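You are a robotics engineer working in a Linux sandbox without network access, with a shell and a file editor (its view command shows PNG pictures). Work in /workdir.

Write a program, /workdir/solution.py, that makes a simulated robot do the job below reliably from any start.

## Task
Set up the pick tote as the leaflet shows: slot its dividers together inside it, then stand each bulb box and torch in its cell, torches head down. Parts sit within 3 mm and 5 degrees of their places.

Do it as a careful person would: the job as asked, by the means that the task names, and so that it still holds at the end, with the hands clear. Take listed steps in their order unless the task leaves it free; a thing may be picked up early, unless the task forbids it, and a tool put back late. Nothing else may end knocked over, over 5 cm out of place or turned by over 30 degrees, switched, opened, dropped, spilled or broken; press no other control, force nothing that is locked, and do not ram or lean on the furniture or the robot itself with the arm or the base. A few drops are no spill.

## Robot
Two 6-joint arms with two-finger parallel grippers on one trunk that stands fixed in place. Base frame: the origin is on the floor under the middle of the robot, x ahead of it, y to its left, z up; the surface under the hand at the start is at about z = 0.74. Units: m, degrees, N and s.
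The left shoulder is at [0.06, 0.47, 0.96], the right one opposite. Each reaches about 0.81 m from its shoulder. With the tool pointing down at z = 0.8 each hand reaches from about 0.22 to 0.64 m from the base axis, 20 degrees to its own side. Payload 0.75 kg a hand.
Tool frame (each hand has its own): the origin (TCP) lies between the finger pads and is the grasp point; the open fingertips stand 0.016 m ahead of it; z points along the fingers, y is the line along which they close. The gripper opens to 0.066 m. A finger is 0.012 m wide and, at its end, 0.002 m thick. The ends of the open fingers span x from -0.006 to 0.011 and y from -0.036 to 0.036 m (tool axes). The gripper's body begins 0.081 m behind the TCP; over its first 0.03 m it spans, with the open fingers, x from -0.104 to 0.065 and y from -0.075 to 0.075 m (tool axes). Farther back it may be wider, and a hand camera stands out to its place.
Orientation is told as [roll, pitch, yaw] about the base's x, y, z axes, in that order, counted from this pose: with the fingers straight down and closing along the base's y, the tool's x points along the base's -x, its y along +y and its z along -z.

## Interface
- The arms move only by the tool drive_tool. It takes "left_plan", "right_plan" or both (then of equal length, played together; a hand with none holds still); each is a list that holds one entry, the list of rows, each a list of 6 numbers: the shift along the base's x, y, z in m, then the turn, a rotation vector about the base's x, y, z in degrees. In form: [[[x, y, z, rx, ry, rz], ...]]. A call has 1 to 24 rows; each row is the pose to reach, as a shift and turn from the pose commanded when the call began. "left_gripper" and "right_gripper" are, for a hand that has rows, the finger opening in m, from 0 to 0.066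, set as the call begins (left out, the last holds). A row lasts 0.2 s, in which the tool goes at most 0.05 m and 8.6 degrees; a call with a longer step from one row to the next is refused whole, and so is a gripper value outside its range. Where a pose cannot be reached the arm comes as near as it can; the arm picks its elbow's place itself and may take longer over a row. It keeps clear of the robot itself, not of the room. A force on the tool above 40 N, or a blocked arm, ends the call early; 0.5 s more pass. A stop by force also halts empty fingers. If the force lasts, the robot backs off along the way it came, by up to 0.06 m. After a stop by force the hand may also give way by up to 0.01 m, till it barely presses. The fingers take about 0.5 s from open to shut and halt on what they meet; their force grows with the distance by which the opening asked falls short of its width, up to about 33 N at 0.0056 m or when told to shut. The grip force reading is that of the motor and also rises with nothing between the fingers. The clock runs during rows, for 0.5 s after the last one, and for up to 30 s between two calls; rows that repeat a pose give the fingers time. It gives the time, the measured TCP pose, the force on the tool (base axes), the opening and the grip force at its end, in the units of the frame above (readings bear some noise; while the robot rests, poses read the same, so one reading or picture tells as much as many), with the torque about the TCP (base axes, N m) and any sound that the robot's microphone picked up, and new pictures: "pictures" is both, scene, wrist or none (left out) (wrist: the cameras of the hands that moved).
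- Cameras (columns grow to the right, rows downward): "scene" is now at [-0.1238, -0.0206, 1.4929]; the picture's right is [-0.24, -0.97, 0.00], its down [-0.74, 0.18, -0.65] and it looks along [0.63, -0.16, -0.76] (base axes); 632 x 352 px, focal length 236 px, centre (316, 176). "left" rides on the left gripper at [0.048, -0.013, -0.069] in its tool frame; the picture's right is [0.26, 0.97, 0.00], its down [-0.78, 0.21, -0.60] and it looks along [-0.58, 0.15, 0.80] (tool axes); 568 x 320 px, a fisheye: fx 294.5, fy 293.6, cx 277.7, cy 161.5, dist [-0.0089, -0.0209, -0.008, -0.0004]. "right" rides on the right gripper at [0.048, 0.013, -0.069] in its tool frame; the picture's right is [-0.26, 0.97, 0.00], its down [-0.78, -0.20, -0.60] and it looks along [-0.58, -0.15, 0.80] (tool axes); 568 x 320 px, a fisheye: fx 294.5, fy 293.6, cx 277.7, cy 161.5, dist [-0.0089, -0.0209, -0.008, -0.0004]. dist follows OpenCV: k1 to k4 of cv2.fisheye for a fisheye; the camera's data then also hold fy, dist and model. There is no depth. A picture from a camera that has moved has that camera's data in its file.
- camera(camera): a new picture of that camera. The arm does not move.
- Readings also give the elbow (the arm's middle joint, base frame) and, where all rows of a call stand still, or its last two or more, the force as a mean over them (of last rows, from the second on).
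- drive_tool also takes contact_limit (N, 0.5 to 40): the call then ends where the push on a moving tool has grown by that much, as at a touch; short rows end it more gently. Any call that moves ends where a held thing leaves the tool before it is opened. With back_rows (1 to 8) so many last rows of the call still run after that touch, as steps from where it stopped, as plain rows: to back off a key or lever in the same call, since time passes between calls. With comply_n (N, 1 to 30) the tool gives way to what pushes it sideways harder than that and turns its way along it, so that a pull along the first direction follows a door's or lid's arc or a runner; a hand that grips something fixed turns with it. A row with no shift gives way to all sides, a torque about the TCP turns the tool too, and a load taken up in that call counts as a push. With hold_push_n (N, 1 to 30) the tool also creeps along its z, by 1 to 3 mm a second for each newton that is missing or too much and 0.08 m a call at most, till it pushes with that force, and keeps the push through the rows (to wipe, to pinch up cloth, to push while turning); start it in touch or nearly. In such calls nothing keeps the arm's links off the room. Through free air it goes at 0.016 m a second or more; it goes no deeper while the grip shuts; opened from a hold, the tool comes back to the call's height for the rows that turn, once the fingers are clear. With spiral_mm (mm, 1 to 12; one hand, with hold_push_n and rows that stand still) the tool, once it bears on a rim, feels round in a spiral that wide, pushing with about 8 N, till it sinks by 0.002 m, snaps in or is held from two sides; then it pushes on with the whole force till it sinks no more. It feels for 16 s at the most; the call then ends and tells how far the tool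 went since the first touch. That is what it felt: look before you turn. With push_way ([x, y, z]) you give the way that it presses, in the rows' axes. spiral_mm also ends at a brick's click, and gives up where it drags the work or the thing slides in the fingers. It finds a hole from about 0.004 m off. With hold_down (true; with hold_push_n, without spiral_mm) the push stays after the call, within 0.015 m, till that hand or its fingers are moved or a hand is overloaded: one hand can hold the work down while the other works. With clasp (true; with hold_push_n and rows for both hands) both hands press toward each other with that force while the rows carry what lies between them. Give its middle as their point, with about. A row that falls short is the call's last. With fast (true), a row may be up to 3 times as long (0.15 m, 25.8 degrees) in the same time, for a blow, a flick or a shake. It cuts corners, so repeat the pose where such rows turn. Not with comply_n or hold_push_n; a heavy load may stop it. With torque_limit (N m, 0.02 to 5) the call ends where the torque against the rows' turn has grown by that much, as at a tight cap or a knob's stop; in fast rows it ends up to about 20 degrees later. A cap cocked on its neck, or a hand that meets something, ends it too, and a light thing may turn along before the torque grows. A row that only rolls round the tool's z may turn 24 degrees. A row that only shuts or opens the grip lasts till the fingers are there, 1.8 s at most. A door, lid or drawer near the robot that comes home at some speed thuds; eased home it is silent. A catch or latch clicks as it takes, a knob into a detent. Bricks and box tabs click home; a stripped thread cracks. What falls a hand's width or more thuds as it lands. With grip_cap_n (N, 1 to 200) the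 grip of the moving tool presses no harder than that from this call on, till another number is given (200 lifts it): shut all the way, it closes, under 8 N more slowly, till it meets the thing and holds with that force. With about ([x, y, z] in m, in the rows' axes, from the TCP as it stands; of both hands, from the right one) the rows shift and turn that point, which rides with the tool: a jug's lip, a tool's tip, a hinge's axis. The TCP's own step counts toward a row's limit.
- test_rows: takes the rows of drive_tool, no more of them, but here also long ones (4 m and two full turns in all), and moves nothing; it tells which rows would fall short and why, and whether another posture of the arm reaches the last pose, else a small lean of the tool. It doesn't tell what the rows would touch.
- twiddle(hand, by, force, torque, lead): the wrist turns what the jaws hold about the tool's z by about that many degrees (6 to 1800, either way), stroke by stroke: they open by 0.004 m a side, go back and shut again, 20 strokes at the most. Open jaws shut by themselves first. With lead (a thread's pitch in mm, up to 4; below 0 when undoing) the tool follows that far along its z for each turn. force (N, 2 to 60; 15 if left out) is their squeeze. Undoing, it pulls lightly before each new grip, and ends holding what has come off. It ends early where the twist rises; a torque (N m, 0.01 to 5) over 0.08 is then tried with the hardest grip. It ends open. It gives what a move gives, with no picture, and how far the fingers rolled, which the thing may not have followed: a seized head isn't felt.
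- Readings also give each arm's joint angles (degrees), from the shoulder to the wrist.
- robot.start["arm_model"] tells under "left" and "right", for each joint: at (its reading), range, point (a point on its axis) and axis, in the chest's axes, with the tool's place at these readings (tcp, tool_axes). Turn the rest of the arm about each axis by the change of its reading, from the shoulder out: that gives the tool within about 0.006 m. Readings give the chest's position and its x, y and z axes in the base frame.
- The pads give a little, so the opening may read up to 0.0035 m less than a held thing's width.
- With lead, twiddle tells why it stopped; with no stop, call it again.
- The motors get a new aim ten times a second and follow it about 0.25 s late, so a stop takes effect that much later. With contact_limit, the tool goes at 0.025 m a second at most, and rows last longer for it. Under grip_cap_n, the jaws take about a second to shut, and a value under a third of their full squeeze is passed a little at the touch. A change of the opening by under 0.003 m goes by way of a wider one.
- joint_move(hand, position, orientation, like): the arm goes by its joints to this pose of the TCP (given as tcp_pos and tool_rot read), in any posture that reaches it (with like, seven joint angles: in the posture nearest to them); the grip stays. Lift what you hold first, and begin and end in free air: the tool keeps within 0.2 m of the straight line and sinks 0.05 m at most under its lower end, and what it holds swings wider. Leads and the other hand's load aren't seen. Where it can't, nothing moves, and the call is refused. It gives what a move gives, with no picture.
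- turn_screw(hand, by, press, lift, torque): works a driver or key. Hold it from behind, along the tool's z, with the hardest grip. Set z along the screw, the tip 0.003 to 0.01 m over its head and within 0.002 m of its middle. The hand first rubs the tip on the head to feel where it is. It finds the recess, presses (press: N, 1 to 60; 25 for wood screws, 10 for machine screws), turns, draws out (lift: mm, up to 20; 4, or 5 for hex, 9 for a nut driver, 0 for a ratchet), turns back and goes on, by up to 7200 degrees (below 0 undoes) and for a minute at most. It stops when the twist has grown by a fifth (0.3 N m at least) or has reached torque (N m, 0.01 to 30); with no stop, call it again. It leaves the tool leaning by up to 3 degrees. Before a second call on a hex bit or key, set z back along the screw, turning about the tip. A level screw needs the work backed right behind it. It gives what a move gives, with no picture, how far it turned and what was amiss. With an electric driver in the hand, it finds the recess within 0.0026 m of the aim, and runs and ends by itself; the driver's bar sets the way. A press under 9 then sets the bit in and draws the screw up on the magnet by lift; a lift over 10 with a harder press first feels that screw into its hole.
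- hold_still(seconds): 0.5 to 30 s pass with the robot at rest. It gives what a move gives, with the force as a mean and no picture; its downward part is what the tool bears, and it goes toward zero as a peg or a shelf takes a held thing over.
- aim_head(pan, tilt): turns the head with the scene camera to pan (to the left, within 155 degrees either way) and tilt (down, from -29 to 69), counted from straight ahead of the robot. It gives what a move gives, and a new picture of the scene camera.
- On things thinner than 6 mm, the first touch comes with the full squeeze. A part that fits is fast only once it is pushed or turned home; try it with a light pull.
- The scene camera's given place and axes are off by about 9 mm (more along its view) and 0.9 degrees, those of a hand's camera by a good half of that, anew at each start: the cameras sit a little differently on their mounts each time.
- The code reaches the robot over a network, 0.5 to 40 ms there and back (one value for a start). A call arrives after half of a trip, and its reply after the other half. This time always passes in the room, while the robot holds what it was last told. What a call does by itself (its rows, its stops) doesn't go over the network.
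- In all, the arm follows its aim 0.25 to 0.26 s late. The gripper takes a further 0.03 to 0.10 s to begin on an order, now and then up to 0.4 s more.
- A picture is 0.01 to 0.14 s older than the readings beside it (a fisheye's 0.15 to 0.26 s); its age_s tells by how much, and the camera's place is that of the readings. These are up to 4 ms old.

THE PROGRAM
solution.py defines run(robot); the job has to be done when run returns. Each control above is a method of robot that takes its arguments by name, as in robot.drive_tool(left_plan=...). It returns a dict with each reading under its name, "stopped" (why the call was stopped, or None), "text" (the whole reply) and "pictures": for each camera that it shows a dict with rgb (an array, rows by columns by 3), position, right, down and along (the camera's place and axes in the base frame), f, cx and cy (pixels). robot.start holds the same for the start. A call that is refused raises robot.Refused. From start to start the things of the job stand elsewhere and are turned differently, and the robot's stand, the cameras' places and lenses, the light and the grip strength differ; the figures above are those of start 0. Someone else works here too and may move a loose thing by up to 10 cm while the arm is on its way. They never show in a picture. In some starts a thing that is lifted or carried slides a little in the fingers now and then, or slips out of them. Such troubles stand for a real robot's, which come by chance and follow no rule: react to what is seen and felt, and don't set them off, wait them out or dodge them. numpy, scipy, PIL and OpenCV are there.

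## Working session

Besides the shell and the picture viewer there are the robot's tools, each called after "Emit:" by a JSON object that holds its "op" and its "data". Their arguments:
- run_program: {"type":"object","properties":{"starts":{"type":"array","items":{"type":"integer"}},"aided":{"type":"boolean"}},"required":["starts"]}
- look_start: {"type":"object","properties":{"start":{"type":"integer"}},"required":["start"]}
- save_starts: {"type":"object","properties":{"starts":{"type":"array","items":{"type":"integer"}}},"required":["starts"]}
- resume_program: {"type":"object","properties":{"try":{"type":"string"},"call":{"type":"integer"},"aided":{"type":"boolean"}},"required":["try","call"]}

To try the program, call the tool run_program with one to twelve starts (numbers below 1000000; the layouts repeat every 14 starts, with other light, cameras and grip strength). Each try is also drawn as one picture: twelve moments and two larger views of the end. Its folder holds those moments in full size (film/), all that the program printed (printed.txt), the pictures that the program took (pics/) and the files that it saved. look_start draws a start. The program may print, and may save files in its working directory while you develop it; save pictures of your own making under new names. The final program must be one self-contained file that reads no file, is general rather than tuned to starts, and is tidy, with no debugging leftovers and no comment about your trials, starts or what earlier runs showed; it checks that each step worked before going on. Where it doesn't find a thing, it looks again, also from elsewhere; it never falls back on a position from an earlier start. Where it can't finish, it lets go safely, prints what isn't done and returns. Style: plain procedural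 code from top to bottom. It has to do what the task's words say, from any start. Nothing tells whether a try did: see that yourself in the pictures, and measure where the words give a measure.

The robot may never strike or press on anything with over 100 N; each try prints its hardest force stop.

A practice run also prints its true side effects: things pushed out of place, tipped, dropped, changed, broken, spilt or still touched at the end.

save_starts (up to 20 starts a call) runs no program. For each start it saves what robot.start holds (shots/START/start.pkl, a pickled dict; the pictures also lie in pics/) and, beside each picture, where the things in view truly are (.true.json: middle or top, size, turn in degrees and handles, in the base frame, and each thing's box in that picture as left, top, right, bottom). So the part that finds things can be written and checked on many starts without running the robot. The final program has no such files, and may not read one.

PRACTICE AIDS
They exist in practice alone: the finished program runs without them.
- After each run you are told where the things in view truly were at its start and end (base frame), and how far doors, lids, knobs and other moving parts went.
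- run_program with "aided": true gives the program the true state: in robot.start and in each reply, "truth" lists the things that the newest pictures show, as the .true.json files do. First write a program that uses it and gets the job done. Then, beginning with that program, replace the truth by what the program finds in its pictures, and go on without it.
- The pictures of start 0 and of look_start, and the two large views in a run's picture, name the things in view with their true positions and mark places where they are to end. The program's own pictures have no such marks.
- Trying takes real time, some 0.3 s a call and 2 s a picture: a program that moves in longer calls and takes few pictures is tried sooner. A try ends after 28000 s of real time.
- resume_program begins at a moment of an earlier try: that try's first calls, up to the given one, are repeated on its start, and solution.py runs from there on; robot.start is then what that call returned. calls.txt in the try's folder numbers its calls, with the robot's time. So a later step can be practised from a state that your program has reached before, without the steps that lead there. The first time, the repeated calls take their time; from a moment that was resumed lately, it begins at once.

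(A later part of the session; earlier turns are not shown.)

Emit:
{"op": "run_program", "data": {"starts": [102,103,104,105,106,107,108,109,110,111,112,113], "aided": false}}

```text
start 102: the program ran to its end; ended at 1100 s after 643 calls; force stops 0; side effects: none; picture: runs/024_start102/film.png
truly, at the start (base frame, m): long divider middle [0.343, -0.03, 0.774], turned -90.0 degrees; short divider middle [0.383, 0.175, 0.774], turned -90.0 degrees; short divider middle [0.458, 0.175, 0.774], turned -90.0 degrees; short divider middle [0.533, 0.175, 0.774], turned -90.0 degrees; candle bulb box middle [0.538, -0.381, 0.796], turned -173.0 degrees; candle bulb box middle [0.396, 0.291, 0.796], turned -23.0 degrees; oven bulb box middle [0.635, 0.069, 0.761], turned 136.0 degrees; fridge bulb box middle [0.556, -0.311, 0.796], turned 76.0 degrees; red pocket torch middle [0.634, -0.155, 0.796], turned 178.0 degrees; green pocket torch middle [0.58, -0.035, 0.805], turned 75.0 degrees; green pocket torch middle [0.434, -0.49, 0.796], turned -85.0 degrees; red pocket torch middle [0.469, -0.355, 0.805], turned 16.0 degrees; pick tote middle [0.466, -0.03, 0.777], turned -90.0 degrees; tote kit board middle [0.443, -0.03, 0.751], turned -90.0 degrees
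truly, at the end (base frame, m): long divider middle [0.467, -0.028, 0.778], turned -90.0 degrees; short divider middle [0.466, 0.028, 0.778], turned 0.0 degrees; short divider middle [0.467, -0.086, 0.778], turned 180.0 degrees; short divider middle [0.466, -0.029, 0.778], turned 0.0 degrees; candle bulb box middle [0.495, 0.0, 0.8], turned -180.0 degrees; candle bulb box middle [0.495, 0.057, 0.8], turned 0.0 degrees; oven bulb box middle [0.494, -0.057, 0.8], turned -91.0 degrees; fridge bulb box middle [0.495, -0.113, 0.8], turned 90.0 degrees; red pocket torch middle [0.437, 0.056, 0.809], turned -175.0 degrees; green pocket torch middle [0.438, 0.0, 0.809], turned 80.0 degrees; green pocket torch middle [0.438, -0.058, 0.809], turned 179.0 degrees; red pocket torch middle [0.44, -0.115, 0.809], turned -102.0 degrees; shipping label middle [0.543, 0.515, 0.815], turned -90.0 degrees; label feeder middle [0.569, 0.515, 0.777], turned -90.0 degrees
The tote is set up.

start 103: the program ran to its end; ended at 1101 s after 663 calls; force stops 0; side effects: none; picture: runs/024_start103/film.png
truly, at the start (base frame, m): long divider middle [0.293, -0.13, 0.774], turned -90.0 degrees; short divider middle [0.333, 0.075, 0.774], turned -90.0 degrees; short divider middle [0.408, 0.075, 0.774], turned -90.0 degrees; short divider middle [0.483, 0.075, 0.774], turned -90.0 degrees; candle bulb box middle [0.456, -0.308, 0.796], turned -179.0 degrees; candle bulb box middle [0.432, 0.195, 0.796], turned 35.0 degrees; oven bulb box middle [0.587, 0.198, 0.787], turned 105.0 degrees; fridge bulb box middle [0.358, -0.602, 0.761], turned -116.0 degrees; red pocket torch middle [0.298, -0.382, 0.805], turned -48.0 degrees; green pocket torch middle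 [0.536, -0.188, 0.805], turned 81.0 degrees; green pocket torch middle [0.4, -0.473, 0.805], turned -171.0 degrees; red pocket torch middle [0.282, -0.634, 0.758], turned -179.0 degrees; pick tote middle [0.415, -0.13, 0.777], turned -90.0 degrees; tote kit board middle [0.393, -0.13, 0.751], turned -90.0 degrees
truly, at the end (base frame, m): long divider middle [0.418, -0.13, 0.778], turned -90.0 degrees; short divider middle [0.418, -0.073, 0.778], turned -180.0 degrees; short divider middle [0.418, -0.187, 0.778], turned -180.0 degrees; short divider middle [0.418, -0.13, 0.778], turned -180.0 degrees; candle bulb box middle [0.446, -0.102, 0.8], turned 90.0 degrees; candle bulb box middle [0.445, -0.046, 0.8], turned -90.0 degrees; oven bulb box middle [0.447, -0.158, 0.8], turned 91.0 degrees; fridge bulb box middle [0.447, -0.215, 0.8], turned -179.0 degrees; red pocket torch middle [0.389, -0.215, 0.809], turned -66.0 degrees; green pocket torch middle [0.39, -0.158, 0.809], turned 70.0 degrees; green pocket torch middle [0.389, -0.102, 0.809], turned -154.0 degrees; red pocket torch middle [0.387, -0.045, 0.809], turned -151.0 degrees; shipping label middle [0.493, 0.415, 0.815], turned -90.0 degrees; label feeder middle [0.519, 0.415, 0.777], turned -90.0 degrees
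The purple bulb box: it is off the middle of its place.
The red torch: it is off the middle of its place.
The tote is set up.

start 104: the program ran to its end; ended at 1242 s after 714 calls; force stops 0; side effects: none; picture: runs/024_start104/film.png
truly, at the start (base frame, m): long divider middle [0.343, -0.18, 0.774], turned -90.0 degrees; short divider middle [0.383, 0.025, 0.774], turned -90.0 degrees; short divider middle [0.458, 0.025, 0.774], turned -90.0 degrees; short divider middle [0.533, 0.025, 0.774], turned -90.0 degrees; candle bulb box middle [0.311, -0.358, 0.796], turned 59.0 degrees; candle bulb box middle [0.648, 0.054, 0.761], turned 117.0 degrees; oven bulb box middle [0.39, 0.176, 0.796], turned -67.0 degrees; fridge bulb box middle [0.43, -0.63, 0.787], turned -27.0 degrees; red pocket torch middle [0.51, -0.555, 0.805], turned -112.0 degrees; green pocket torch middle [0.575, -0.262, 0.805], turned -11.0 degrees; green pocket torch middle [0.531, -0.465, 0.805], turned 136.0 degrees; red pocket torch middle [0.693, -0.522, 0.757], turned 80.0 degrees; pick tote middle [0.466, -0.18, 0.777], turned -90.0 degrees; tote kit board middle [0.443, -0.18, 0.751], turned -90.0 degrees; shipping label middle [0.543, 0.365, 0.815], turned -90.0 degrees; label feeder middle [0.569, 0.365, 0.777], turned -90.0 degrees
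truly, at the end (base frame, m): long divider middle [0.468, -0.18, 0.778], turned -90.0 degrees; short divider middle [0.468, -0.123, 0.778], turned 180.0 degrees; short divider middle [0.468, -0.18, 0.778], turned 180.0 degrees; short divider middle [0.467, -0.237, 0.778], turned 180.0 degrees; candle bulb box middle [0.496, -0.152, 0.8], turned -180.0 degrees; candle bulb box middle [0.498, -0.095, 0.8], turned 89.0 degrees; oven bulb box middle [0.497, -0.207, 0.8], turned 90.0 degrees; fridge bulb box middle [0.497, -0.266, 0.8], turned 0.0 degrees; red pocket torch middle [0.438, -0.266, 0.809], turned -161.0 degrees; green pocket torch middle [0.44, -0.208, 0.809], turned 172.0 degrees; green pocket torch middle [0.44, -0.151, 0.809], turned 15.0 degrees; red pocket torch middle [0.439, -0.095, 0.809], turned 137.0 degrees; shipping label middle [0.543, 0.365, 0.815], turned -90.0 degrees
The tote is set up.

start 105: the program ran to its end; ended at 1240 s after 719 calls; force stops 0; side effects: none; picture: runs/024_start105/film.png
truly, at the start (base frame, m): long divider middle [0.293, -0.13, 0.774], turned -90.0 degrees; short divider middle [0.333, 0.075, 0.774], turned -90.0 degrees; short divider middle [0.408, 0.075, 0.774], turned -90.0 degrees; short divider middle [0.483, 0.075, 0.774], turned -90.0 degrees; candle bulb box middle [0.59, -0.179, 0.761], turned -97.0 degrees; candle bulb box middle [0.303, 0.24, 0.796], turned -101.0 degrees; oven bulb box middle [0.395, 0.356, 0.761], turned -16.0 degrees; fridge bulb box middle [0.293, -0.427, 0.796], turned -23.0 degrees; red pocket torch middle [0.509, -0.624, 0.757], turned -5.0 degrees; green pocket torch middle [0.604, -0.127, 0.772], turned -77.0 degrees; green pocket torch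 middle [0.326, -0.343, 0.805], turned 69.0 degrees; red pocket torch middle [0.589, -0.469, 0.796], turned -37.0 degrees; pick tote middle [0.415, -0.13, 0.777], turned -90.0 degrees; tote kit board middle [0.393, -0.13, 0.751], turned -90.0 degrees; tote leaflet middle [0.739, -0.221, 0.873], turned -91.0 degrees; shipping label middle [0.493, 0.415, 0.815], turned -90.0 degrees
truly, at the end (base frame, m): long divider middle [0.418, -0.129, 0.778], turned -90.0 degrees; short divider middle [0.418, -0.072, 0.778], turned -180.0 degrees; short divider middle [0.418, -0.13, 0.778], turned 180.0 degrees; short divider middle [0.418, -0.187, 0.778], turned 0.0 degrees; candle bulb box middle [0.446, -0.1, 0.8], turned -90.0 degrees; candle bulb box middle [0.447, -0.045, 0.8], turned -90.0 degrees; oven bulb box middle [0.448, -0.158, 0.8], turned -89.0 degrees; fridge bulb box middle [0.446, -0.215, 0.8], turned 0.0 degrees; red pocket torch middle [0.389, -0.214, 0.809], turned 74.0 degrees; green pocket torch middle [0.39, -0.158, 0.809], turned -56.0 degrees; green pocket torch middle [0.391, -0.101, 0.809], turned 76.0 degrees; red pocket torch middle [0.389, -0.044, 0.809], turned 6.0 degrees; shipping label middle [0.493, 0.415, 0.815], turned -90.0 degrees; label feeder middle [0.519, 0.415, 0.777], turned -90.0 degrees
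The tote is set up.

start 106: the program ran to its end; ended at 1082 s after 625 calls; force stops 0; side effects: none; picture: runs/024_start106/film.png
truly, at the start (base frame, m): long divider middle [0.343, -0.03, 0.774], turned -90.0 degrees; short divider middle [0.383, 0.175, 0.774], turned -90.0 degrees; short divider middle [0.458, 0.175, 0.774], turned -90.0 degrees; short divider middle [0.533, 0.175, 0.774], turned -90.0 degrees; candle bulb box middle [0.337, -0.36, 0.796], turned -5.0 degrees; candle bulb box middle [0.618, 0.333, 0.792], turned 32.0 degrees; oven bulb box middle [0.522, 0.339, 0.796], turned -167.0 degrees; fridge bulb box middle [0.432, -0.197, 0.796], turned 17.0 degrees; red pocket torch middle [0.579, -0.11, 0.805], turned -56.0 degrees; green pocket torch middle [0.617, -0.206, 0.796], turned -36.0 degrees; green pocket torch middle [0.528, -0.215, 0.805], turned 14.0 degrees; red pocket torch middle [0.689, -0.395, 0.757], turned 96.0 degrees; folded teal t-shirt middle [0.47, -0.902, 0.771], turned -89.0 degrees; folded teal t-shirt middle [0.473, -0.898, 0.75], turned -91.0 degrees; blue tape gun middle [0.632, -0.566, 0.769], turned 2.0 degrees; pick tote middle [0.465, -0.03, 0.777], turned -90.0 degrees
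truly, at the end (base frame, m): long divider middle [0.468, -0.03, 0.778], turned -90.0 degrees; short divider middle [0.469, -0.03, 0.778], turned 0.0 degrees; short divider middle [0.469, -0.087, 0.778], turned -180.0 degrees; short divider middle [0.469, 0.027, 0.778], turned 0.0 degrees; candle bulb box middle [0.497, -0.001, 0.8], turned 1.0 degrees; candle bulb box middle [0.497, 0.054, 0.8], turned -90.0 degrees; oven bulb box middle [0.498, -0.058, 0.8], turned 90.0 degrees; fridge bulb box middle [0.497, -0.115, 0.8], turned -180.0 degrees; red pocket torch middle [0.44, -0.114, 0.809], turned -71.0 degrees; green pocket torch middle [0.439, 0.0, 0.809], turned -38.0 degrees; green pocket torch middle [0.439, -0.059, 0.809], turned -24.0 degrees; red pocket torch middle [0.44, 0.055, 0.809], turned 64.0 degrees; shipping label middle [0.543, 0.515, 0.815], turned -90.0 degrees; label feeder middle [0.569, 0.515, 0.777], turned -90.0 degrees
The tote is set up.

start 107: the program ran to its end; ended at 1178 s after 678 calls; force stops 0; side effects: none; picture: runs/024_start107/film.png
truly, at the start (base frame, m): long divider middle [0.293, -0.13, 0.774], turned -90.0 degrees; short divider middle [0.333, 0.075, 0.774], turned -90.0 degrees; short divider middle [0.408, 0.075, 0.774], turned -90.0 degrees; short divider middle [0.483, 0.075, 0.774], turned -90.0 degrees; candle bulb box middle [0.6, -0.555, 0.761], turned 145.0 degrees; candle bulb box middle [0.29, 0.142, 0.796], turned -74.0 degrees; oven bulb box middle [0.384, 0.187, 0.796], turned 178.0 degrees; fridge bulb box middle [0.627, -0.444, 0.761], turned -15.0 degrees; red pocket torch middle [0.401, -0.357, 0.805], turned 91.0 degrees; green pocket torch middle [0.566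, -0.192, 0.796], turned 39.0 degrees; green pocket torch middle [0.277, -0.474, 0.805], turned -130.0 degrees; red pocket torch middle [0.576, -0.352, 0.796], turned -66.0 degrees; pick tote middle [0.416, -0.13, 0.777], turned -90.0 degrees; tote kit board middle [0.393, -0.13, 0.751], turned -90.0 degrees; shipping label middle [0.493, 0.415, 0.815], turned -90.0 degrees; tote leaflet middle [0.739, -0.196, 0.873], turned -96.0 degrees
truly, at the end (base frame, m): long divider middle [0.418, -0.13, 0.778], turned -90.0 degrees; short divider middle [0.418, -0.073, 0.778], turned -180.0 degrees; short divider middle [0.417, -0.13, 0.778], turned -180.0 degrees; short divider middle [0.417, -0.187, 0.778], turned -180.0 degrees; candle bulb box middle [0.447, -0.101, 0.8], turned -180.0 degrees; candle bulb box middle [0.447, -0.044, 0.8], turned -89.0 degrees; oven bulb box middle [0.447, -0.159, 0.8], turned 90.0 degrees; fridge bulb box middle [0.448, -0.216, 0.8], turned -180.0 degrees; red pocket torch middle [0.39, -0.216, 0.809], turned 93.0 degrees; green pocket torch middle [0.39, -0.16, 0.809], turned 158.0 degrees; green pocket torch middle [0.389, -0.101, 0.809], turned 174.0 degrees; red pocket torch middle [0.391, -0.045, 0.809], turned 42.0 degrees; shipping label middle [0.493, 0.415, 0.815], turned -90.0 degrees; label feeder middle [0.519, 0.415, 0.777], turned -90.0 degrees
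The blue bulb box: it is off the middle of its place.
The tote is set up.

start 108: the program ran to its end; ended at 1121 s after 622 calls; force stops 0; side effects: none; picture: runs/024_start108/film.png
truly, at the start (base frame, m): long divider middle [0.343, 0.02, 0.774], turned -90.0 degrees; short divider middle [0.383, 0.225, 0.774], turned -90.0 degrees; short divider middle [0.458, 0.225, 0.774], turned -90.0 degrees; short divider middle [0.533, 0.225, 0.774], turned -90.0 degrees; candle bulb box middle [0.575, 0.096, 0.796], turned 60.0 degrees; candle bulb box middle [0.308, 0.182, 0.796], turned -4.0 degrees; oven bulb box middle [0.324, 0.31, 0.796], turned 150.0 degrees; fridge bulb box middle [0.422, -0.149, 0.796], turned 177.0 degrees; red pocket torch middle [0.353, -0.239, 0.805], turned -30.0 degrees; green pocket torch middle [0.626, -0.079, 0.796], turned -88.0 degrees; green pocket torch middle [0.69, -0.347, 0.757], turned 85.0 degrees; red pocket torch middle [0.497, -0.169, 0.805], turned 8.0 degrees; pick tote middle [0.465, 0.02, 0.777], turned -90.0 degrees; tote kit board middle [0.443, 0.02, 0.751], turned -90.0 degrees; shipping label middle [0.543, 0.565, 0.815], turned -90.0 degrees; label feeder middle [0.569, 0.565, 0.777], turned -90.0 degrees
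truly, at the end (base frame, m): long divider middle [0.468, 0.019, 0.778], turned -90.0 degrees; short divider middle [0.468, 0.077, 0.778], turned 0.0 degrees; short divider middle [0.469, 0.019, 0.778], turned 0.0 degrees; short divider middle [0.469, -0.038, 0.778], turned 0.0 degrees; candle bulb box middle [0.497, 0.047, 0.8], turned 0.0 degrees; candle bulb box middle [0.497, 0.105, 0.8], turned -90.0 degrees; oven bulb box middle [0.495, -0.008, 0.8], turned 180.0 degrees; fridge bulb box middle [0.497, -0.065, 0.8], turned 180.0 degrees; red pocket torch middle [0.439, -0.065, 0.809], turned -169.0 degrees; green pocket torch middle [0.44, 0.05, 0.809], turned -130.0 degrees; green pocket torch middle [0.441, -0.008, 0.809], turned 118.0 degrees; red pocket torch middle [0.44, 0.106, 0.809], turned 110.0 degrees; shipping label middle [0.543, 0.565, 0.815], turned -90.0 degrees
The tote is set up.

start 109: the program ran to its end; ended at 1101 s after 636 calls; force stops 0; side effects: none; picture: runs/024_start109/film.png
truly, at the start (base frame, m): long divider middle [0.293, -0.03, 0.774], turned -90.0 degrees; short divider middle [0.333, 0.175, 0.774], turned -90.0 degrees; short divider middle [0.408, 0.175, 0.774], turned -90.0 degrees; short divider middle [0.483, 0.175, 0.774], turned -90.0 degrees; candle bulb box middle [0.423, -0.388, 0.796], turned -94.0 degrees; candle bulb box middle [0.531, 0.133, 0.796], turned -50.0 degrees; oven bulb box middle [0.586, 0.049, 0.784], turned -1.0 degrees; fridge bulb box middle [0.593, -0.085, 0.79], turned -68.0 degrees; red pocket torch middle [0.413, -0.247, 0.805], turned 165.0 degrees; green pocket torch middle [0.489, -0.407, 0.805], turned 160.0 degrees; green pocket torch middle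 [0.58, -0.211, 0.796], turned 20.0 degrees; red pocket torch middle [0.298, -0.406, 0.805], turned -66.0 degrees; pick tote middle [0.415, -0.03, 0.777], turned -90.0 degrees; tote kit board middle [0.393, -0.03, 0.751], turned -90.0 degrees; tote leaflet middle [0.708, 0.101, 0.873], turned -92.0 degrees
truly, at the end (base frame, m): long divider middle [0.418, -0.03, 0.778], turned 90.0 degrees; short divider middle [0.418, -0.087, 0.778], turned 0.0 degrees; short divider middle [0.419, 0.027, 0.778], turned 0.0 degrees; short divider middle [0.419, -0.03, 0.778], turned 0.0 degrees; candle bulb box middle [0.446, -0.001, 0.8], turned 91.0 degrees; candle bulb box middle [0.447, 0.055, 0.8], turned -90.0 degrees; oven bulb box middle [0.447, -0.059, 0.8], turned -91.0 degrees; fridge bulb box middle [0.448, -0.116, 0.8], turned -90.0 degrees; red pocket torch middle [0.39, 0.056, 0.809], turned 69.0 degrees; green pocket torch middle [0.389, -0.06, 0.809], turned -57.0 degrees; green pocket torch middle [0.389, -0.002, 0.809], turned 48.0 degrees; red pocket torch middle [0.39, -0.115, 0.809], turned -107.0 degrees; shipping label middle [0.493, 0.515, 0.815], turned -90.0 degrees; label feeder middle [0.519, 0.515, 0.777], turned -90.0 degrees
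The tote is set up.

start 110: the program ran to its end; ended at 1351 s after 788 calls; force stops 0; side effects: none; picture: runs/024_start110/film.png
truly, at the start (base frame, m): long divider middle [0.393, 0.07, 0.774], turned -90.0 degrees; short divider middle [0.433, 0.275, 0.774], turned -90.0 degrees; short divider middle [0.508, 0.275, 0.774], turned -90.0 degrees; short divider middle [0.583, 0.275, 0.774], turned -90.0 degrees; candle bulb box middle [0.633, -0.087, 0.796], turned 99.0 degrees; candle bulb box middle [0.583, 0.372, 0.796], turned -1.0 degrees; oven bulb box middle [0.67, 0.17, 0.787], turned 3.0 degrees; fridge bulb box middle [0.674, 0.032, 0.791], turned -59.0 degrees; red pocket torch middle [0.5, -0.236, 0.805], turned 108.0 degrees; green pocket torch middle [0.371, -0.101, 0.805], turned 103.0 degrees; green pocket torch middle [0.619, -0.196, 0.805], turned -101.0 degrees; red pocket torch middle [0.431, -0.437, 0.757], turned 171.0 degrees; pick tote middle [0.515, 0.07, 0.777], turned -90.0 degrees; tote kit board middle [0.493, 0.07, 0.751], turned -90.0 degrees
truly, at the end (base frame, m): long divider middle [0.518, 0.07, 0.778], turned -90.0 degrees; short divider middle [0.518, 0.013, 0.778], turned 0.0 degrees; short divider middle [0.518, 0.127, 0.778], turned 0.0 degrees; short divider middle [0.517, 0.07, 0.778], turned 0.0 degrees; candle bulb box middle [0.547, 0.155, 0.8], turned 90.0 degrees; candle bulb box middle [0.546, 0.099, 0.8], turned 0.0 degrees; oven bulb box middle [0.546, 0.042, 0.8], turned -90.0 degrees; fridge bulb box middle [0.547, -0.015, 0.8], turned -180.0 degrees; red pocket torch middle [0.491, -0.014, 0.809], turned 141.0 degrees; green pocket torch middle [0.49, 0.099, 0.809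], turned 108.0 degrees; green pocket torch middle [0.489, 0.042, 0.809], turned -16.0 degrees; red pocket torch middle [0.489, 0.155, 0.809], turned 7.0 degrees; shipping label middle [0.593, 0.615, 0.815], turned -90.0 degrees
The purple bulb box: it is off the middle of its place.
The purple bulb box: it is off the middle of its place.
The red torch: it is not where it was put.
The tote is set up.

start 111: the program ran to its end; ended at 1185 s after 693 calls; force stops 0; side effects: none; picture: runs/024_start111/film.png
truly, at the start (base frame, m): long divider middle [0.343, -0.08, 0.774], turned -90.0 degrees; short divider middle [0.383, 0.125, 0.774], turned -90.0 degrees; short divider middle [0.458, 0.125, 0.774], turned -90.0 degrees; short divider middle [0.533, 0.125, 0.774], turned -90.0 degrees; candle bulb box middle [0.394, -0.364, 0.796], turned -170.0 degrees; candle bulb box middle [0.317, 0.175, 0.796], turned -45.0 degrees; oven bulb box middle [0.661, 0.159, 0.761], turned 59.0 degrees; fridge bulb box middle [0.352, -0.458, 0.796], turned -59.0 degrees; red pocket torch middle [0.576, -0.082, 0.805], turned -94.0 degrees; green pocket torch middle [0.629, -0.208, 0.796], turned 8.0 degrees; green pocket torch middle [0.31, -0.392, 0.805], turned -84.0 degrees; red pocket torch middle [0.613, -0.355, 0.796], turned 96.0 degrees; pick tote middle [0.466, -0.08, 0.777], turned -90.0 degrees; tote kit board middle [0.443, -0.08, 0.751], turned -90.0 degrees; shipping label middle [0.543, 0.465, 0.815], turned -90.0 degrees
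truly, at the end (base frame, m): long divider middle [0.468, -0.08, 0.778], turned 90.0 degrees; short divider middle [0.468, -0.08, 0.778], turned 180.0 degrees; short divider middle [0.469, -0.136, 0.778], turned -180.0 degrees; short divider middle [0.468, -0.023, 0.778], turned 0.0 degrees; candle bulb box middle [0.496, -0.051, 0.8], turned 0.0 degrees; candle bulb box middle [0.498, 0.005, 0.8], turned 0.0 degrees; oven bulb box middle [0.499, -0.108, 0.8], turned -180.0 degrees; fridge bulb box middle [0.497, -0.164, 0.8], turned -179.0 degrees; red pocket torch middle [0.44, 0.005, 0.809], turned -78.0 degrees; green pocket torch middle [0.441, -0.051, 0.809], turned 12.0 degrees; green pocket torch middle [0.438, -0.109, 0.809], turned -158.0 degrees; red pocket torch middle [0.44, -0.166, 0.809], turned 120.0 degrees; shipping label middle [0.543, 0.465, 0.815], turned -90.0 degrees; label feeder middle [0.569, 0.465, 0.777], turned -90.0 degrees
The orange bulb box: it is off the middle of its place.
The blue bulb box: it is off the middle of its place.
The tote is set up.

start 112: the program ran to its end; ended at 1086 s after 647 calls; force stops 0; side effects: none; picture: runs/024_start112/film.png
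truly, at the start (base frame, m): long divider middle [0.343, -0.08, 0.774], turned -90.0 degrees; short divider middle [0.383, 0.125, 0.774], turned -90.0 degrees; short divider middle [0.458, 0.125, 0.774], turned -90.0 degrees; short divider middle [0.533, 0.125, 0.774], turned -90.0 degrees; candle bulb box middle [0.379, -0.261, 0.796], turned 159.0 degrees; candle bulb box middle [0.32, 0.166, 0.796], turned -107.0 degrees; oven bulb box middle [0.385, 0.263, 0.796], turned -165.0 degrees; fridge bulb box middle [0.618, -0.317, 0.792], turned -123.0 degrees; red pocket torch middle [0.491, -0.394, 0.805], turned 166.0 degrees; green pocket torch middle [0.455, -0.326, 0.805], turned -179.0 degrees; green pocket torch middle [0.397, -0.579, 0.757], turned 155.0 degrees; red pocket torch middle [0.569, -0.191, 0.805], turned -176.0 degrees; pick tote middle [0.465, -0.08, 0.777], turned -90.0 degrees; tote kit board middle [0.443, -0.08, 0.751], turned -90.0 degrees; shipping label middle [0.543, 0.465, 0.815], turned -90.0 degrees; label feeder middle [0.569, 0.465, 0.777], turned -90.0 degrees
truly, at the end (base frame, m): long divider middle [0.469, -0.08, 0.778], turned -90.0 degrees; short divider middle [0.469, -0.081, 0.778], turned 180.0 degrees; short divider middle [0.469, -0.138, 0.778], turned 180.0 degrees; short divider middle [0.469, -0.024, 0.778], turned 0.0 degrees; candle bulb box middle [0.497, -0.053, 0.8], turned -90.0 degrees; candle bulb box middle [0.499, 0.004, 0.8], turned 90.0 degrees; oven bulb box middle [0.498, -0.109, 0.8], turned -179.0 degrees; fridge bulb box middle [0.497, -0.165, 0.8], turned -89.0 degrees; red pocket torch middle [0.441, -0.167, 0.809], turned -178.0 degrees; green pocket torch middle [0.441, -0.109, 0.809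], turned 117.0 degrees; green pocket torch middle [0.44, -0.052, 0.809], turned -24.0 degrees; red pocket torch middle [0.442, 0.005, 0.809], turned 180.0 degrees; shipping label middle [0.543, 0.465, 0.815], turned -90.0 degrees; label feeder middle [0.569, 0.465, 0.777], turned -90.0 degrees
The blue bulb box: it slipped out.
The tote is set up.

start 113: the program ran to its end; ended at 1011 s after 590 calls; force stops 0; side effects: none; picture: runs/024_start113/film.png
truly, at the start (base frame, m): long divider middle [0.293, -0.08, 0.774], turned -90.0 degrees; short divider middle [0.333, 0.125, 0.774], turned -90.0 degrees; short divider middle [0.408, 0.125, 0.774], turned -90.0 degrees; short divider middle [0.483, 0.125, 0.774], turned -90.0 degrees; candle bulb box middle [0.375, -0.336, 0.796], turned 129.0 degrees; candle bulb box middle [0.323, 0.26, 0.796], turned 6.0 degrees; oven bulb box middle [0.483, 0.302, 0.796], turned 69.0 degrees; fridge bulb box middle [0.42, -0.424, 0.796], turned -48.0 degrees; red pocket torch middle [0.345, -0.451, 0.805], turned 38.0 degrees; green pocket torch middle [0.497, -0.312, 0.805], turned -85.0 degrees; green pocket torch middle [0.608, -0.13, 0.772], turned -101.0 degrees; red pocket torch middle [0.523, -0.463, 0.805], turned -147.0 degrees; pick tote middle [0.415, -0.08, 0.777], turned -90.0 degrees; tote kit board middle [0.393, -0.08, 0.751], turned -90.0 degrees; tote leaflet middle [0.74, -0.093, 0.873], turned -82.0 degrees
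truly, at the end (base frame, m): long divider middle [0.418, -0.079, 0.778], turned -90.0 degrees; short divider middle [0.419, -0.08, 0.778], turned -180.0 degrees; short divider middle [0.419, -0.137, 0.778], turned 180.0 degrees; short divider middle [0.418, -0.022, 0.778], turned 0.0 degrees; candle bulb box middle [0.446, -0.051, 0.8], turned 180.0 degrees; candle bulb box middle [0.447, 0.005, 0.8], turned -1.0 degrees; oven bulb box middle [0.447, -0.11, 0.8], turned -90.0 degrees; fridge bulb box middle [0.446, -0.165, 0.8], turned 0.0 degrees; red pocket torch middle [0.391, 0.005, 0.809], turned 142.0 degrees; green pocket torch middle [0.389, -0.108, 0.809], turned 49.0 degrees; green pocket torch middle [0.391, -0.051, 0.809], turned -165.0 degrees; red pocket torch middle [0.391, -0.165, 0.809], turned -122.0 degrees; shipping label middle [0.493, 0.465, 0.815], turned -90.0 degrees; label feeder middle [0.519, 0.465, 0.777], turned -90.0 degrees
The tote is set up.
```

```bash
cd /workdir && cmp solution.py solution_024.py && echo same && wc -l solution.py && python3 lint.py; ls runs | tail -14; ls runs/024_start110; cat runs/024_start110/printed.txt; echo ----; cat runs/024_start112/printed.txt; echo; for s in 102 103 104 105 106 107 108 109 111 113; do echo "== $s"; cat runs/024_start$s/printed.txt; done
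```

```text
same
2175 solution.py
unused globals ['run']
dups set()
longest [(153, 1829), (143, 944), (143, 246), (142, 1307), (139, 1637), (139, 1554), (139, 1481), (138, 1655)]
023_start98
023_start99
024_start102
024_start103
024_start104
024_start105
024_start106
024_start107
024_start108
024_start109
024_start110
024_start111
024_start112
024_start113
calls.txt
film
film.png
pics
printed.txt
solution.py
The purple bulb box: it is off the middle of its place.
The purple bulb box: it is off the middle of its place.
The red torch: it is not where it was put.
The tote is set up.
----
The blue bulb box: it slipped out.
The tote is set up.

== 102
The tote is set up.
== 103
The purple bulb box: it is off the middle of its place.
The red torch: it is off the middle of its place.
The tote is set up.
== 104
The tote is set up.
== 105
The tote is set up.
== 106
The tote is set up.
== 107
The blue bulb box: it is off the middle of its place.
The tote is set up.
== 108
The tote is set up.
== 109
The tote is set up.
== 111
The orange bulb box: it is off the middle of its place.
The blue bulb box: it is off the middle of its place.
The tote is set up.
== 113
The tote is set up.
```

View /workdir/runs/024_start110/film.png

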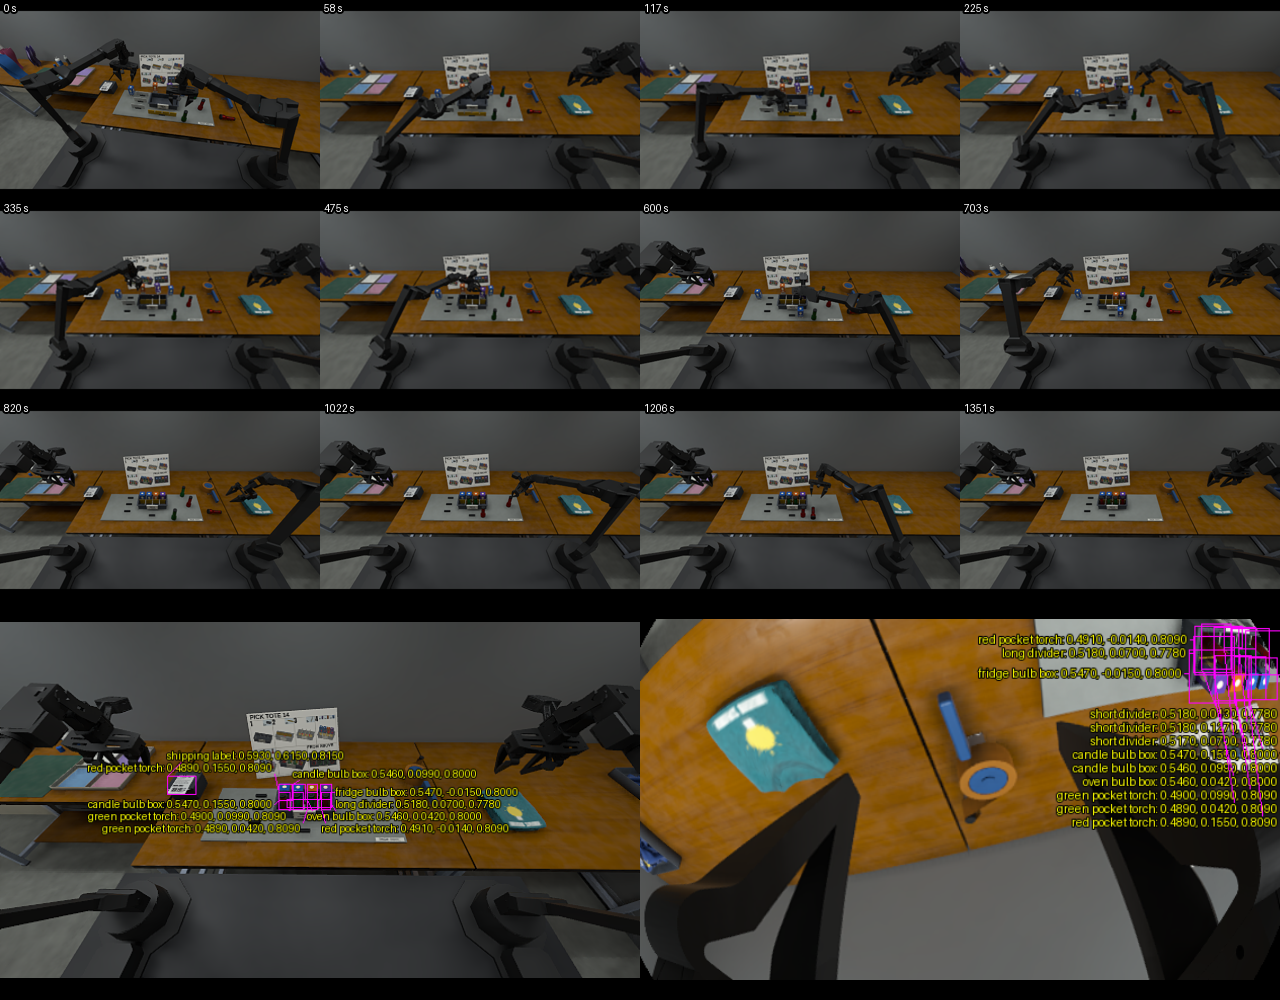

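```bash
cd /workdir && ls runs/024_start110/film; ls runs/024_start110/pics | wc -l; ls runs/024_start110/pics | tail -60; grep -n "not where it was put" -B25 -A12 solution.py | head -120; cat ends.py; head -20 e022.txt; cat mont.py
```

```text
00_0s.png
01_58s.png
02_117s.png
03_225s.png
04_335s.png
05_475s.png
06_600s.png
07_703s.png
08_820s.png
09_1022s.png
10_1206s.png
11_1351s.png
430
732_right.json
732_right.png
735_right.json
735_right.png
738_right.json
738_right.png
741_right.json
741_right.png
746_right.json
746_right.png
748_scene.json
748_scene.png
751_right.json
751_right.png
754_right.json
754_right.png
757_right.json
757_right.png
758_scene.json
758_scene.png
761_right.json
761_right.png
768_right.json
768_right.png
772_right.json
772_right.png
775_right.json
775_right.png
778_right.json
778_right.png
781_right.json
781_right.png
785_right.json
785_right.png
790_right.json
790_right.png
796_left.json
796_left.png
797_scene.json
797_scene.png
800_left.json
800_left.png
807_left.json
807_left.png
810_left.json
810_left.png
813_left.json
813_left.png
816_left.json
816_left.png
819_left.json
819_left.png
828_left.json
828_left.png
831_left.json
831_left.png
835_right.json
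835_right.png
838_right.json
838_right.png
1787-    in_hand = inverse(tool_pose(arm)) @ thing["pose"]
1788-    arm["load"], arm["in_hand"], thing["placed"] = thing, squared(thing, in_hand, arm["opening"]), False
1789-    glide(arm, shift(z=0.025) @ tool_pose(arm), 0.15, free=False)
1790-    rise(arm, things)
1791-    arm["in_hand"] = squared(thing, in_hand, arm["opening"])
1792-    look(arm, things)
1793-    return None if holds(arm) else "it slipped out"
1794-
1795-
1796-def let_go(arm, opening):
1797-    """Opens the fingers and draws them back along themselves."""
1798-    arm.update(load=None, watched=False)
1799-    set_fingers(arm, opening)
1800-    glide(arm, tool_pose(arm) @ shift(z=-BACK_OFF), 0.2, free=False)
1801-
1802-
1803-def push_home(plan, things, slot):
1804-    """Grips a divider that stands high in its slots and pushes it down. Returns None, or what went wrong."""
1805-    arm, thing = plan["arm"], plan["thing"]
1806-    opening, top = arm["opening"], carried(thing["pose"], thing["shape"]["corners"])[:, 2].max()
1807-    set_fingers(arm, 0)
1808-    glide(arm, shift(z=min(FLOOR_Z + HEIGHT[thing["kind"]] - top, 0) - 0.002) @ tool_pose(arm), 0.08, free=False)
1809-    let_go(arm, opening)
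1810-    thing.update(pose=slot, placed=True, retries=thing["retries"] + 1)
1811-    thing["astray"] = not find_again(thing, [look(arm, things)], things)
1812:    return "it is not where it was put" if thing["astray"] else None
1813-
1814-
1815-def tool_for(arm, base, place, height=0.0):
1816-    """The tool pose that has the load at a height over a place, given in the frame of the thing base."""
1817-    return shift(z=height) @ base["pose"] @ place @ inverse(arm["in_hand"])
1818-
1819-
1820-def load_miss(arm, tool):
1821-    """How far each corner of the load is from where this tool pose has it."""
1822-    corners = carried(arm["in_hand"], arm["load"]["shape"]["corners"])
1823-    return carried(tool_pose(arm), corners) - carried(tool, corners)
1824-
--
1904-
1905-
1906-def put(arm, things, base, place):
1907-    """Sets the load down at a place in the frame of the thing base. Returns None, or what went wrong."""
1908-    thing = arm["load"]
1909-    travel(arm, things, joints_near(arm, tool_for(arm, base, place)))
1910-    if thing["kind"] in DIVIDERS:
1911-        watch(arm, things, base, place)
1912-    look(arm, things)
1913-    if not any(can_put(arm, base, place) and lower(arm, things, base, place) for _ in range(4)):
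1914-        return ("it doesn't go in" if can_put(arm, base, place) else "it slipped out" if not holds(arm)
1915-                else "the tote was moved" if arm["lost_tote"] else "its place is out of reach")
1916-    lead = np.zeros(2)
1917-    for again in range(5):
1918-        if again:
1919-            glide(arm, shift(*lead) @ tool_for(arm, base, place, 0.004), 0.1, free=False)
1920-        glide(arm, shift(*lead) @ tool_for(arm, base, place, -0.0015), 0.08, free=False)
1921-        miss = load_miss(arm, tool_for(arm, base, place)).mean(0)[:2]
1922-        if thing["kind"] in DIVIDERS or base["kind"] == "board" or length(miss) < 0.001 + 0.0002 * again:
1923-            break
1924-        lead = np.clip(lead - 0.4 * miss, -0.0015, 0.0015)
1925-    opening = widest_opening(things, thing, tool_pose(arm))
1926-    thing["pose"], thing["placed"] = base["pose"] @ place, base["kind"] == "tote"
1927-    let_go(arm, opening)
1928-    thing["astray"] = not find_again(thing, [look(arm, things)], things)
1929:    return "it is not where it was put" if thing["astray"] else None
1930-
1931-
1932-# ---------------------------------------------------------------- the job
1933-
1934-ORDER = DIVIDERS + ITEMS
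1935-MOST_MOVES, MOST_MISSES = 70, 5
1936-NAMES = dict(long="long divider", short="short divider", box="{} bulb box", torch="{} torch")
1937-SWEEP = [(x, y, 0.78) for y in (-0.45, -0.2, 0.05, 0.3, 0.5) for x in (0.33, 0.56)]
1938-
1939-
1940-def name_of(thing):
1941-    return NAMES[thing["kind"]].format(thing["colour"])
# ends.py FILE : each line = start, tote start x y, then 12 x (x y z yaw) in the order of the reply
import sys,numpy as np
P=.057
for l in open(sys.argv[1]):
    v=np.array(l.split(),float); s,t0,a=int(v[0]),v[1:3],v[3:].reshape(12,4)
    sh=a[1:4][np.argsort(a[1:4,1])]; yaw=np.mean([(y+45)%90-45 for y in a[:4,3]]); c,sn=np.cos(np.radians(yaw)),np.sin(np.radians(yaw))
    o=(a[0,:2]+sh[:,:2].mean(0))/2; loc=(a[:,:2]-o)@np.array([[c,-sn],[sn,c]])
    G=[[(0,0)]]+[[(0,k*P) for k in(-1,0,1)]]*3+[[(P/2,1.5*P),(P/2,.5*P)]]*2+[[(P/2,-.5*P)],[(P/2,-1.5*P)]]
    red,green=[(-P/2,1.5*P),(-P/2,-1.5*P)],[(-P/2,.5*P),(-P/2,-.5*P)]; G+=[red,green,green,red]
    e=np.array([min(np.hypot(*(p-g)) for g in gs) for p,gs in zip(loc,G)])*1e3
    dz=np.abs(a[:,2]-np.repeat([.778,.8,.809],4)).max()*1e3; dy=np.abs((a[:8,3]-yaw+45)%90-45).max()
    print(s,'worst mm: div %.1f box %.1f torch %.1f | dz %.0f | turn %.1f | tote moved %.0f mm %.1f deg'%(e[:4].max(),e[4:8].max(),e[8:].max(),dz,dy,1e3*np.hypot(*(o-t0-[.003,0])),yaw))
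84 .465 -.08 .468 -.08 .778 -90 .468 -.137 .778 -180 .468 -.08 .778 0 .468 -.023 .778 0 .496 -.052 .8 -89 .497 .004 .8 -89 .496 -.109 .8 91 .498 -.165 .8 -90 .439 -.165 .809 0 .439 -.108 .809 0 .44 -.052 .809 0 .441 .006 .809 0
85 .415 -.08 .418 -.08 .778 -90 .419 -.137 .778 -180 .419 -.081 .778 180 .419 -.024 .778 0 .448 -.052 .8 -90 .447 .003 .8 -91 .447 -.109 .8 -90 .447 -.167 .8 -90 .39 .003 .809 0 .39 -.11 .809 0 .391 -.053 .809 0 .391 -.167 .809 0
86 .465 .02 .468 .02 .778 -90 .468 .077 .778 0 .468 .02 .778 0 .468 -.037 .778 0 .497 .105 .8 -180 .497 .048 .8 0 .496 -.009 .8 180 .496 -.065 .8 -1 .439 -.066 .809 0 .439 -.008 .809 0 .44 .049 .809 0 .441 .105 .809 0
87 .465 -.03 .466 -.029 .778 -90 .466 -.029 .778 0 .466 .028 .778 0 .467 -.086 .778 -180 .494 .001 .8 -89 .495 .056 .8 90 .494 -.057 .8 -91 .495 -.115 .8 -179 .439 -.114 .809 0 .438 0 .809 0 .439 -.057 .809 0 .437 .056 .809 0
88 .465 -.03 .468 -.029 .778 -90 .468 .027 .778 0 .468 -.086 .778 -180 .468 -.03 .778 0 .496 0 .8 -180 .496 .056 .8 0 .495 -.058 .8 -90 .497 -.114 .8 90 .44 .055 .809 0 .44 -.002 .809 0 .44 -.058 .809 0 .44 -.115 .809 0
89 .415 -.13 .418 -.13 .778 -90 .418 -.073 .778 180 .418 -.131 .778 180 .418 -.187 .778 180 .447 -.102 .8 180 .448 -.046 .8 89 .446 -.159 .8 0 .447 -.215 .8 180 .389 -.215 .809 0 .39 -.159 .809 0 .39 -.102 .809 0 .39 -.045 .809 0
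90 .465 -.18 .466 -.18 .778 -90 .466 -.123 .778 -180 .467 -.238 .778 -180 .467 -.18 .778 180 .495 -.152 .8 90 .495 -.096 .8 90 .495 -.208 .8 -89 .494 -.267 .8 0 .439 -.266 .809 0 .439 -.21 .809 0 .439 -.151 .809 0 .437 -.095 .809 0
91 .415 -.13 .418 -.13 .778 -90 .417 -.073 .778 -180 .418 -.13 .778 -180 .418 -.187 .778 0 .445 -.102 .8 -89 .445 -.045 .8 90 .447 -.157 .8 -89 .445 -.216 .8 -90 .39 -.216 .809 0 .39 -.158 .809 0 .389 -.101 .809 0 .389 -.045 .809 0
92 .465 -.03 .468 -.031 .778 -90 .469 -.031 .778 0 .469 .025 .778 0 .468 -.088 .778 -180 .496 -.002 .8 1 .496 .054 .8 -91 .497 -.06 .8 89 .497 -.116 .8 0 .44 -.117 .809 0 .439 -.003 .809 0 .441 -.061 .809 0 .44 .054 .809 0
93 .415 -.13 .421 -.132 .778 -92 .423 -.075 .778 178 .421 -.132 .778 178 .419 -.189 .778 178 .452 -.104 .8 178 .452 -.047 .8 -91 .449 -.162 .8 178 .448 -.218 .8 179 .395 -.045 .809 0 .394 -.103 .809 0 .392 -.161 .809 0 .391 -.218 .809 0
94 .465 .02 .468 .021 .778 -90 .468 .078 .778 0 .468 .021 .778 0 .468 -.037 .778 0 .496 .05 .8 0 .496 .106 .8 0 .497 -.009 .8 180 .496 -.065 .8 180 .441 .107 .809 0 .439 .049 .809 0 .439 -.006 .809 0 .439 -.065 .809 0
95 .415 -.03 .41 -.042 .778 88 .408 -.098 .778 -2 .41 -.042 .778 -2 .412 .015 .778 -2 .439 -.015 .8 -92 .441 .042 .8 -91 .437 -.072 .8 -92 .436 -.128 .8 -92 .385 .044 .809 0 .38 -.068 .809 0 .382 -.013 .809 0 .379 -.126 .809 0
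import sys,cv2,numpy as np,os
def mont(files,out,cols=2,scale=1.6,rot=False,gamma=1.0):
    ims=[]
    for f in files:
        im=cv2.imread(f)
        if rot: im=im[::-1,::-1]
        if gamma!=1: im=(255*(im/255.)**gamma).astype(np.uint8)
        im=cv2.resize(im,None,fx=scale,fy=scale,interpolation=cv2.INTER_CUBIC)
        cv2.putText(im,os.path.basename(f)[:-4],(5,18),0,0.6,(0,255,255),1)
        ims.append(im)
    h=max(i.shape[0] for i in ims);w=max(i.shape[1] for i in ims)
    ims=[cv2.copyMakeBorder(i,0,h-i.shape[0],0,w-i.shape[1],0) for i in ims]
    while len(ims)%cols: ims.append(np.zeros_like(ims[0]))
    cv2.imwrite(out,np.vstack([np.hstack(ims[i:i+cols]) for i in range(0,len(ims),cols)]))
if __name__=='__main__':
    import argparse,glob
    a=argparse.ArgumentParser();a.add_argument('d');a.add_argument('n',nargs='+');a.add_argument('-o',default='view/a.png');a.add_argument('-c',type=int,default=2);a.add_argument('-s',type=float,default=1.5);a.add_argument('-r',action='store_true');a.add_argument('-g',type=float,default=1.0)
    a=a.parse_args()
    fs=[]
    for n in a.n: fs+=sorted(glob.glob(f'{a.d}/{n}*.png'))
    mont(fs,a.o,a.c,a.s,a.r,a.g)
```

```bash
cd /workdir && wc -l runs/024_start110/calls.txt; awk 'NR%1==0' runs/024_start110/calls.txt | cut -c1-110 | tail -330 | head -200
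```

```text
788 runs/024_start110/calls.txt
459 734.6 s hold_still
460 734.7 s camera
461 736.1 s drive_tool
462 737.3 s drive_tool
463 738.4 s drive_tool
464 739.5 s drive_tool
465 740.6 s drive_tool
466 741.6 s hold_still
467 741.6 s camera
468 743.8 s drive_tool
469 745.3 s drive_tool
470 747.0 s drive_tool
471 748.4 s drive_tool
472 750.9 s drive_tool
473 751.9 s hold_still
474 751.9 s camera
475 756.6 s drive_tool
476 759.2 s drive_tool
477 760.2 s hold_still
478 760.2 s camera
479 760.4 s camera
480 762.5 s drive_tool
481 763.5 s hold_still
482 763.5 s camera
483 765.9 s drive_tool
484 768.0 s drive_tool
485 769.3 s drive_tool
486 771.2 s drive_tool
487 774.2 s drive_tool
488 775.2 s hold_still
489 775.2 s camera
490 778.7 s drive_tool
491 779.7 s hold_still
492 779.7 s camera
493 783.0 s drive_tool
494 784.0 s hold_still
495 784.0 s camera
496 786.3 s drive_tool
497 787.4 s hold_still
498 787.4 s camera
499 790.6 s drive_tool
500 791.6 s hold_still
501 791.6 s camera
502 793.3 s drive_tool
503 794.3 s hold_still
504 794.3 s camera
505 796.7 s drive_tool
506 798.2 s drive_tool
507 799.7 s drive_tool
508 801.1 s drive_tool
509 803.6 s drive_tool
510 804.6 s hold_still
511 804.6 s camera
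512 814.0 s drive_tool
513 818.9 s drive_tool
514 819.9 s hold_still
515 819.9 s camera
516 819.9 s camera
517 823.3 s drive_tool
518 824.3 s hold_still
519 824.3 s camera
520 826.6 s drive_tool
521 828.5 s drive_tool
522 829.9 s drive_tool
523 831.8 s drive_tool
524 834.7 s drive_tool
525 835.8 s hold_still
526 835.8 s camera
527 840.1 s drive_tool
528 843.8 s drive_tool
529 844.8 s hold_still
530 844.8 s camera
531 848.3 s drive_tool
532 849.3 s hold_still
533 849.4 s camera
534 852.2 s drive_tool
535 853.2 s hold_still
536 853.2 s camera
537 857.0 s drive_tool
538 858.0 s hold_still
539 858.0 s camera
540 860.1 s drive_tool
541 861.5 s drive_tool
542 864.0 s drive_tool
543 865.0 s hold_still
544 865.0 s camera
545 872.9 s drive_tool
546 876.7 s drive_tool
547 880.4 s drive_tool
548 881.4 s hold_still
549 881.4 s camera
550 881.5 s camera
551 883.6 s drive_tool
552 884.6 s hold_still
553 884.6 s camera
554 887.0 s drive_tool
555 889.1 s drive_tool
556 890.6 s drive_tool
557 892.5 s drive_tool
558 895.5 s drive_tool
559 896.5 s hold_still
560 896.5 s camera
561 901.8 s drive_tool
562 906.8 s drive_tool
563 911.7 s drive_tool
564 912.7 s hold_still
565 912.7 s camera
566 916.1 s drive_tool
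567 917.1 s hold_still
568 917.1 s camera
569 919.5 s drive_tool
570 920.5 s hold_still
571 920.5 s camera
572 924.2 s drive_tool
573 925.2 s hold_still
574 925.2 s camera
575 928.3 s drive_tool
576 929.4 s drive_tool
577 930.4 s hold_still
578 930.4 s camera
579 933.1 s drive_tool
580 934.1 s hold_still
581 934.1 s camera
582 936.3 s drive_tool
583 937.4 s drive_tool
584 938.9 s drive_tool
585 940.1 s drive_tool
586 941.8 s drive_tool
587 942.9 s drive_tool
588 944.4 s drive_tool
589 945.8 s drive_tool
590 948.3 s drive_tool
591 949.3 s hold_still
592 949.3 s camera
593 959.5 s drive_tool
594 964.7 s drive_tool
595 965.7 s hold_still
596 965.7 s camera
597 965.9 s camera
598 968.2 s drive_tool
599 969.2 s hold_still
600 969.2 s camera
601 971.6 s drive_tool
602 973.5 s drive_tool
603 974.9 s drive_tool
604 976.8 s drive_tool
605 979.7 s drive_tool
606 980.8 s hold_still
607 980.8 s camera
608 984.5 s drive_tool
609 985.5 s hold_still
610 985.5 s camera
611 988.9 s drive_tool
612 989.9 s hold_still
613 989.9 s camera
614 992.4 s drive_tool
615 993.4 s hold_still
616 993.4 s camera
617 996.7 s drive_tool
618 997.7 s hold_still
619 997.8 s camera
620 1000.2 s drive_tool
621 1001.7 s drive_tool
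622 1003.2 s drive_tool
623 1004.6 s drive_tool
624 1007.1 s drive_tool
625 1008.1 s hold_still
626 1008.1 s camera
627 1013.7 s drive_tool
628 1017.7 s drive_tool
629 1021.2 s drive_tool
630 1022.2 s hold_still
631 1022.3 s camera
632 1022.4 s camera
633 1024.4 s drive_tool
634 1025.5 s hold_still
635 1025.5 s camera
636 1027.7 s drive_tool
637 1028.8 s drive_tool
638 1030.7 s drive_tool
639 1032.1 s drive_tool
640 1034.0 s drive_tool
641 1037.0 s drive_tool
642 1038.0 s hold_still
643 1038.0 s camera
644 1047.0 s drive_tool
645 1048.0 s hold_still
646 1048.0 s camera
647 1056.4 s drive_tool
648 1057.4 s hold_still
649 1057.4 s camera
650 1064.8 s drive_tool
651 1065.8 s hold_still
652 1065.8 s camera
653 1073.4 s drive_tool
654 1074.4 s hold_still
655 1074.4 s camera
656 1081.6 s drive_tool
657 1082.7 s drive_tool
658 1083.7 s hold_still
```

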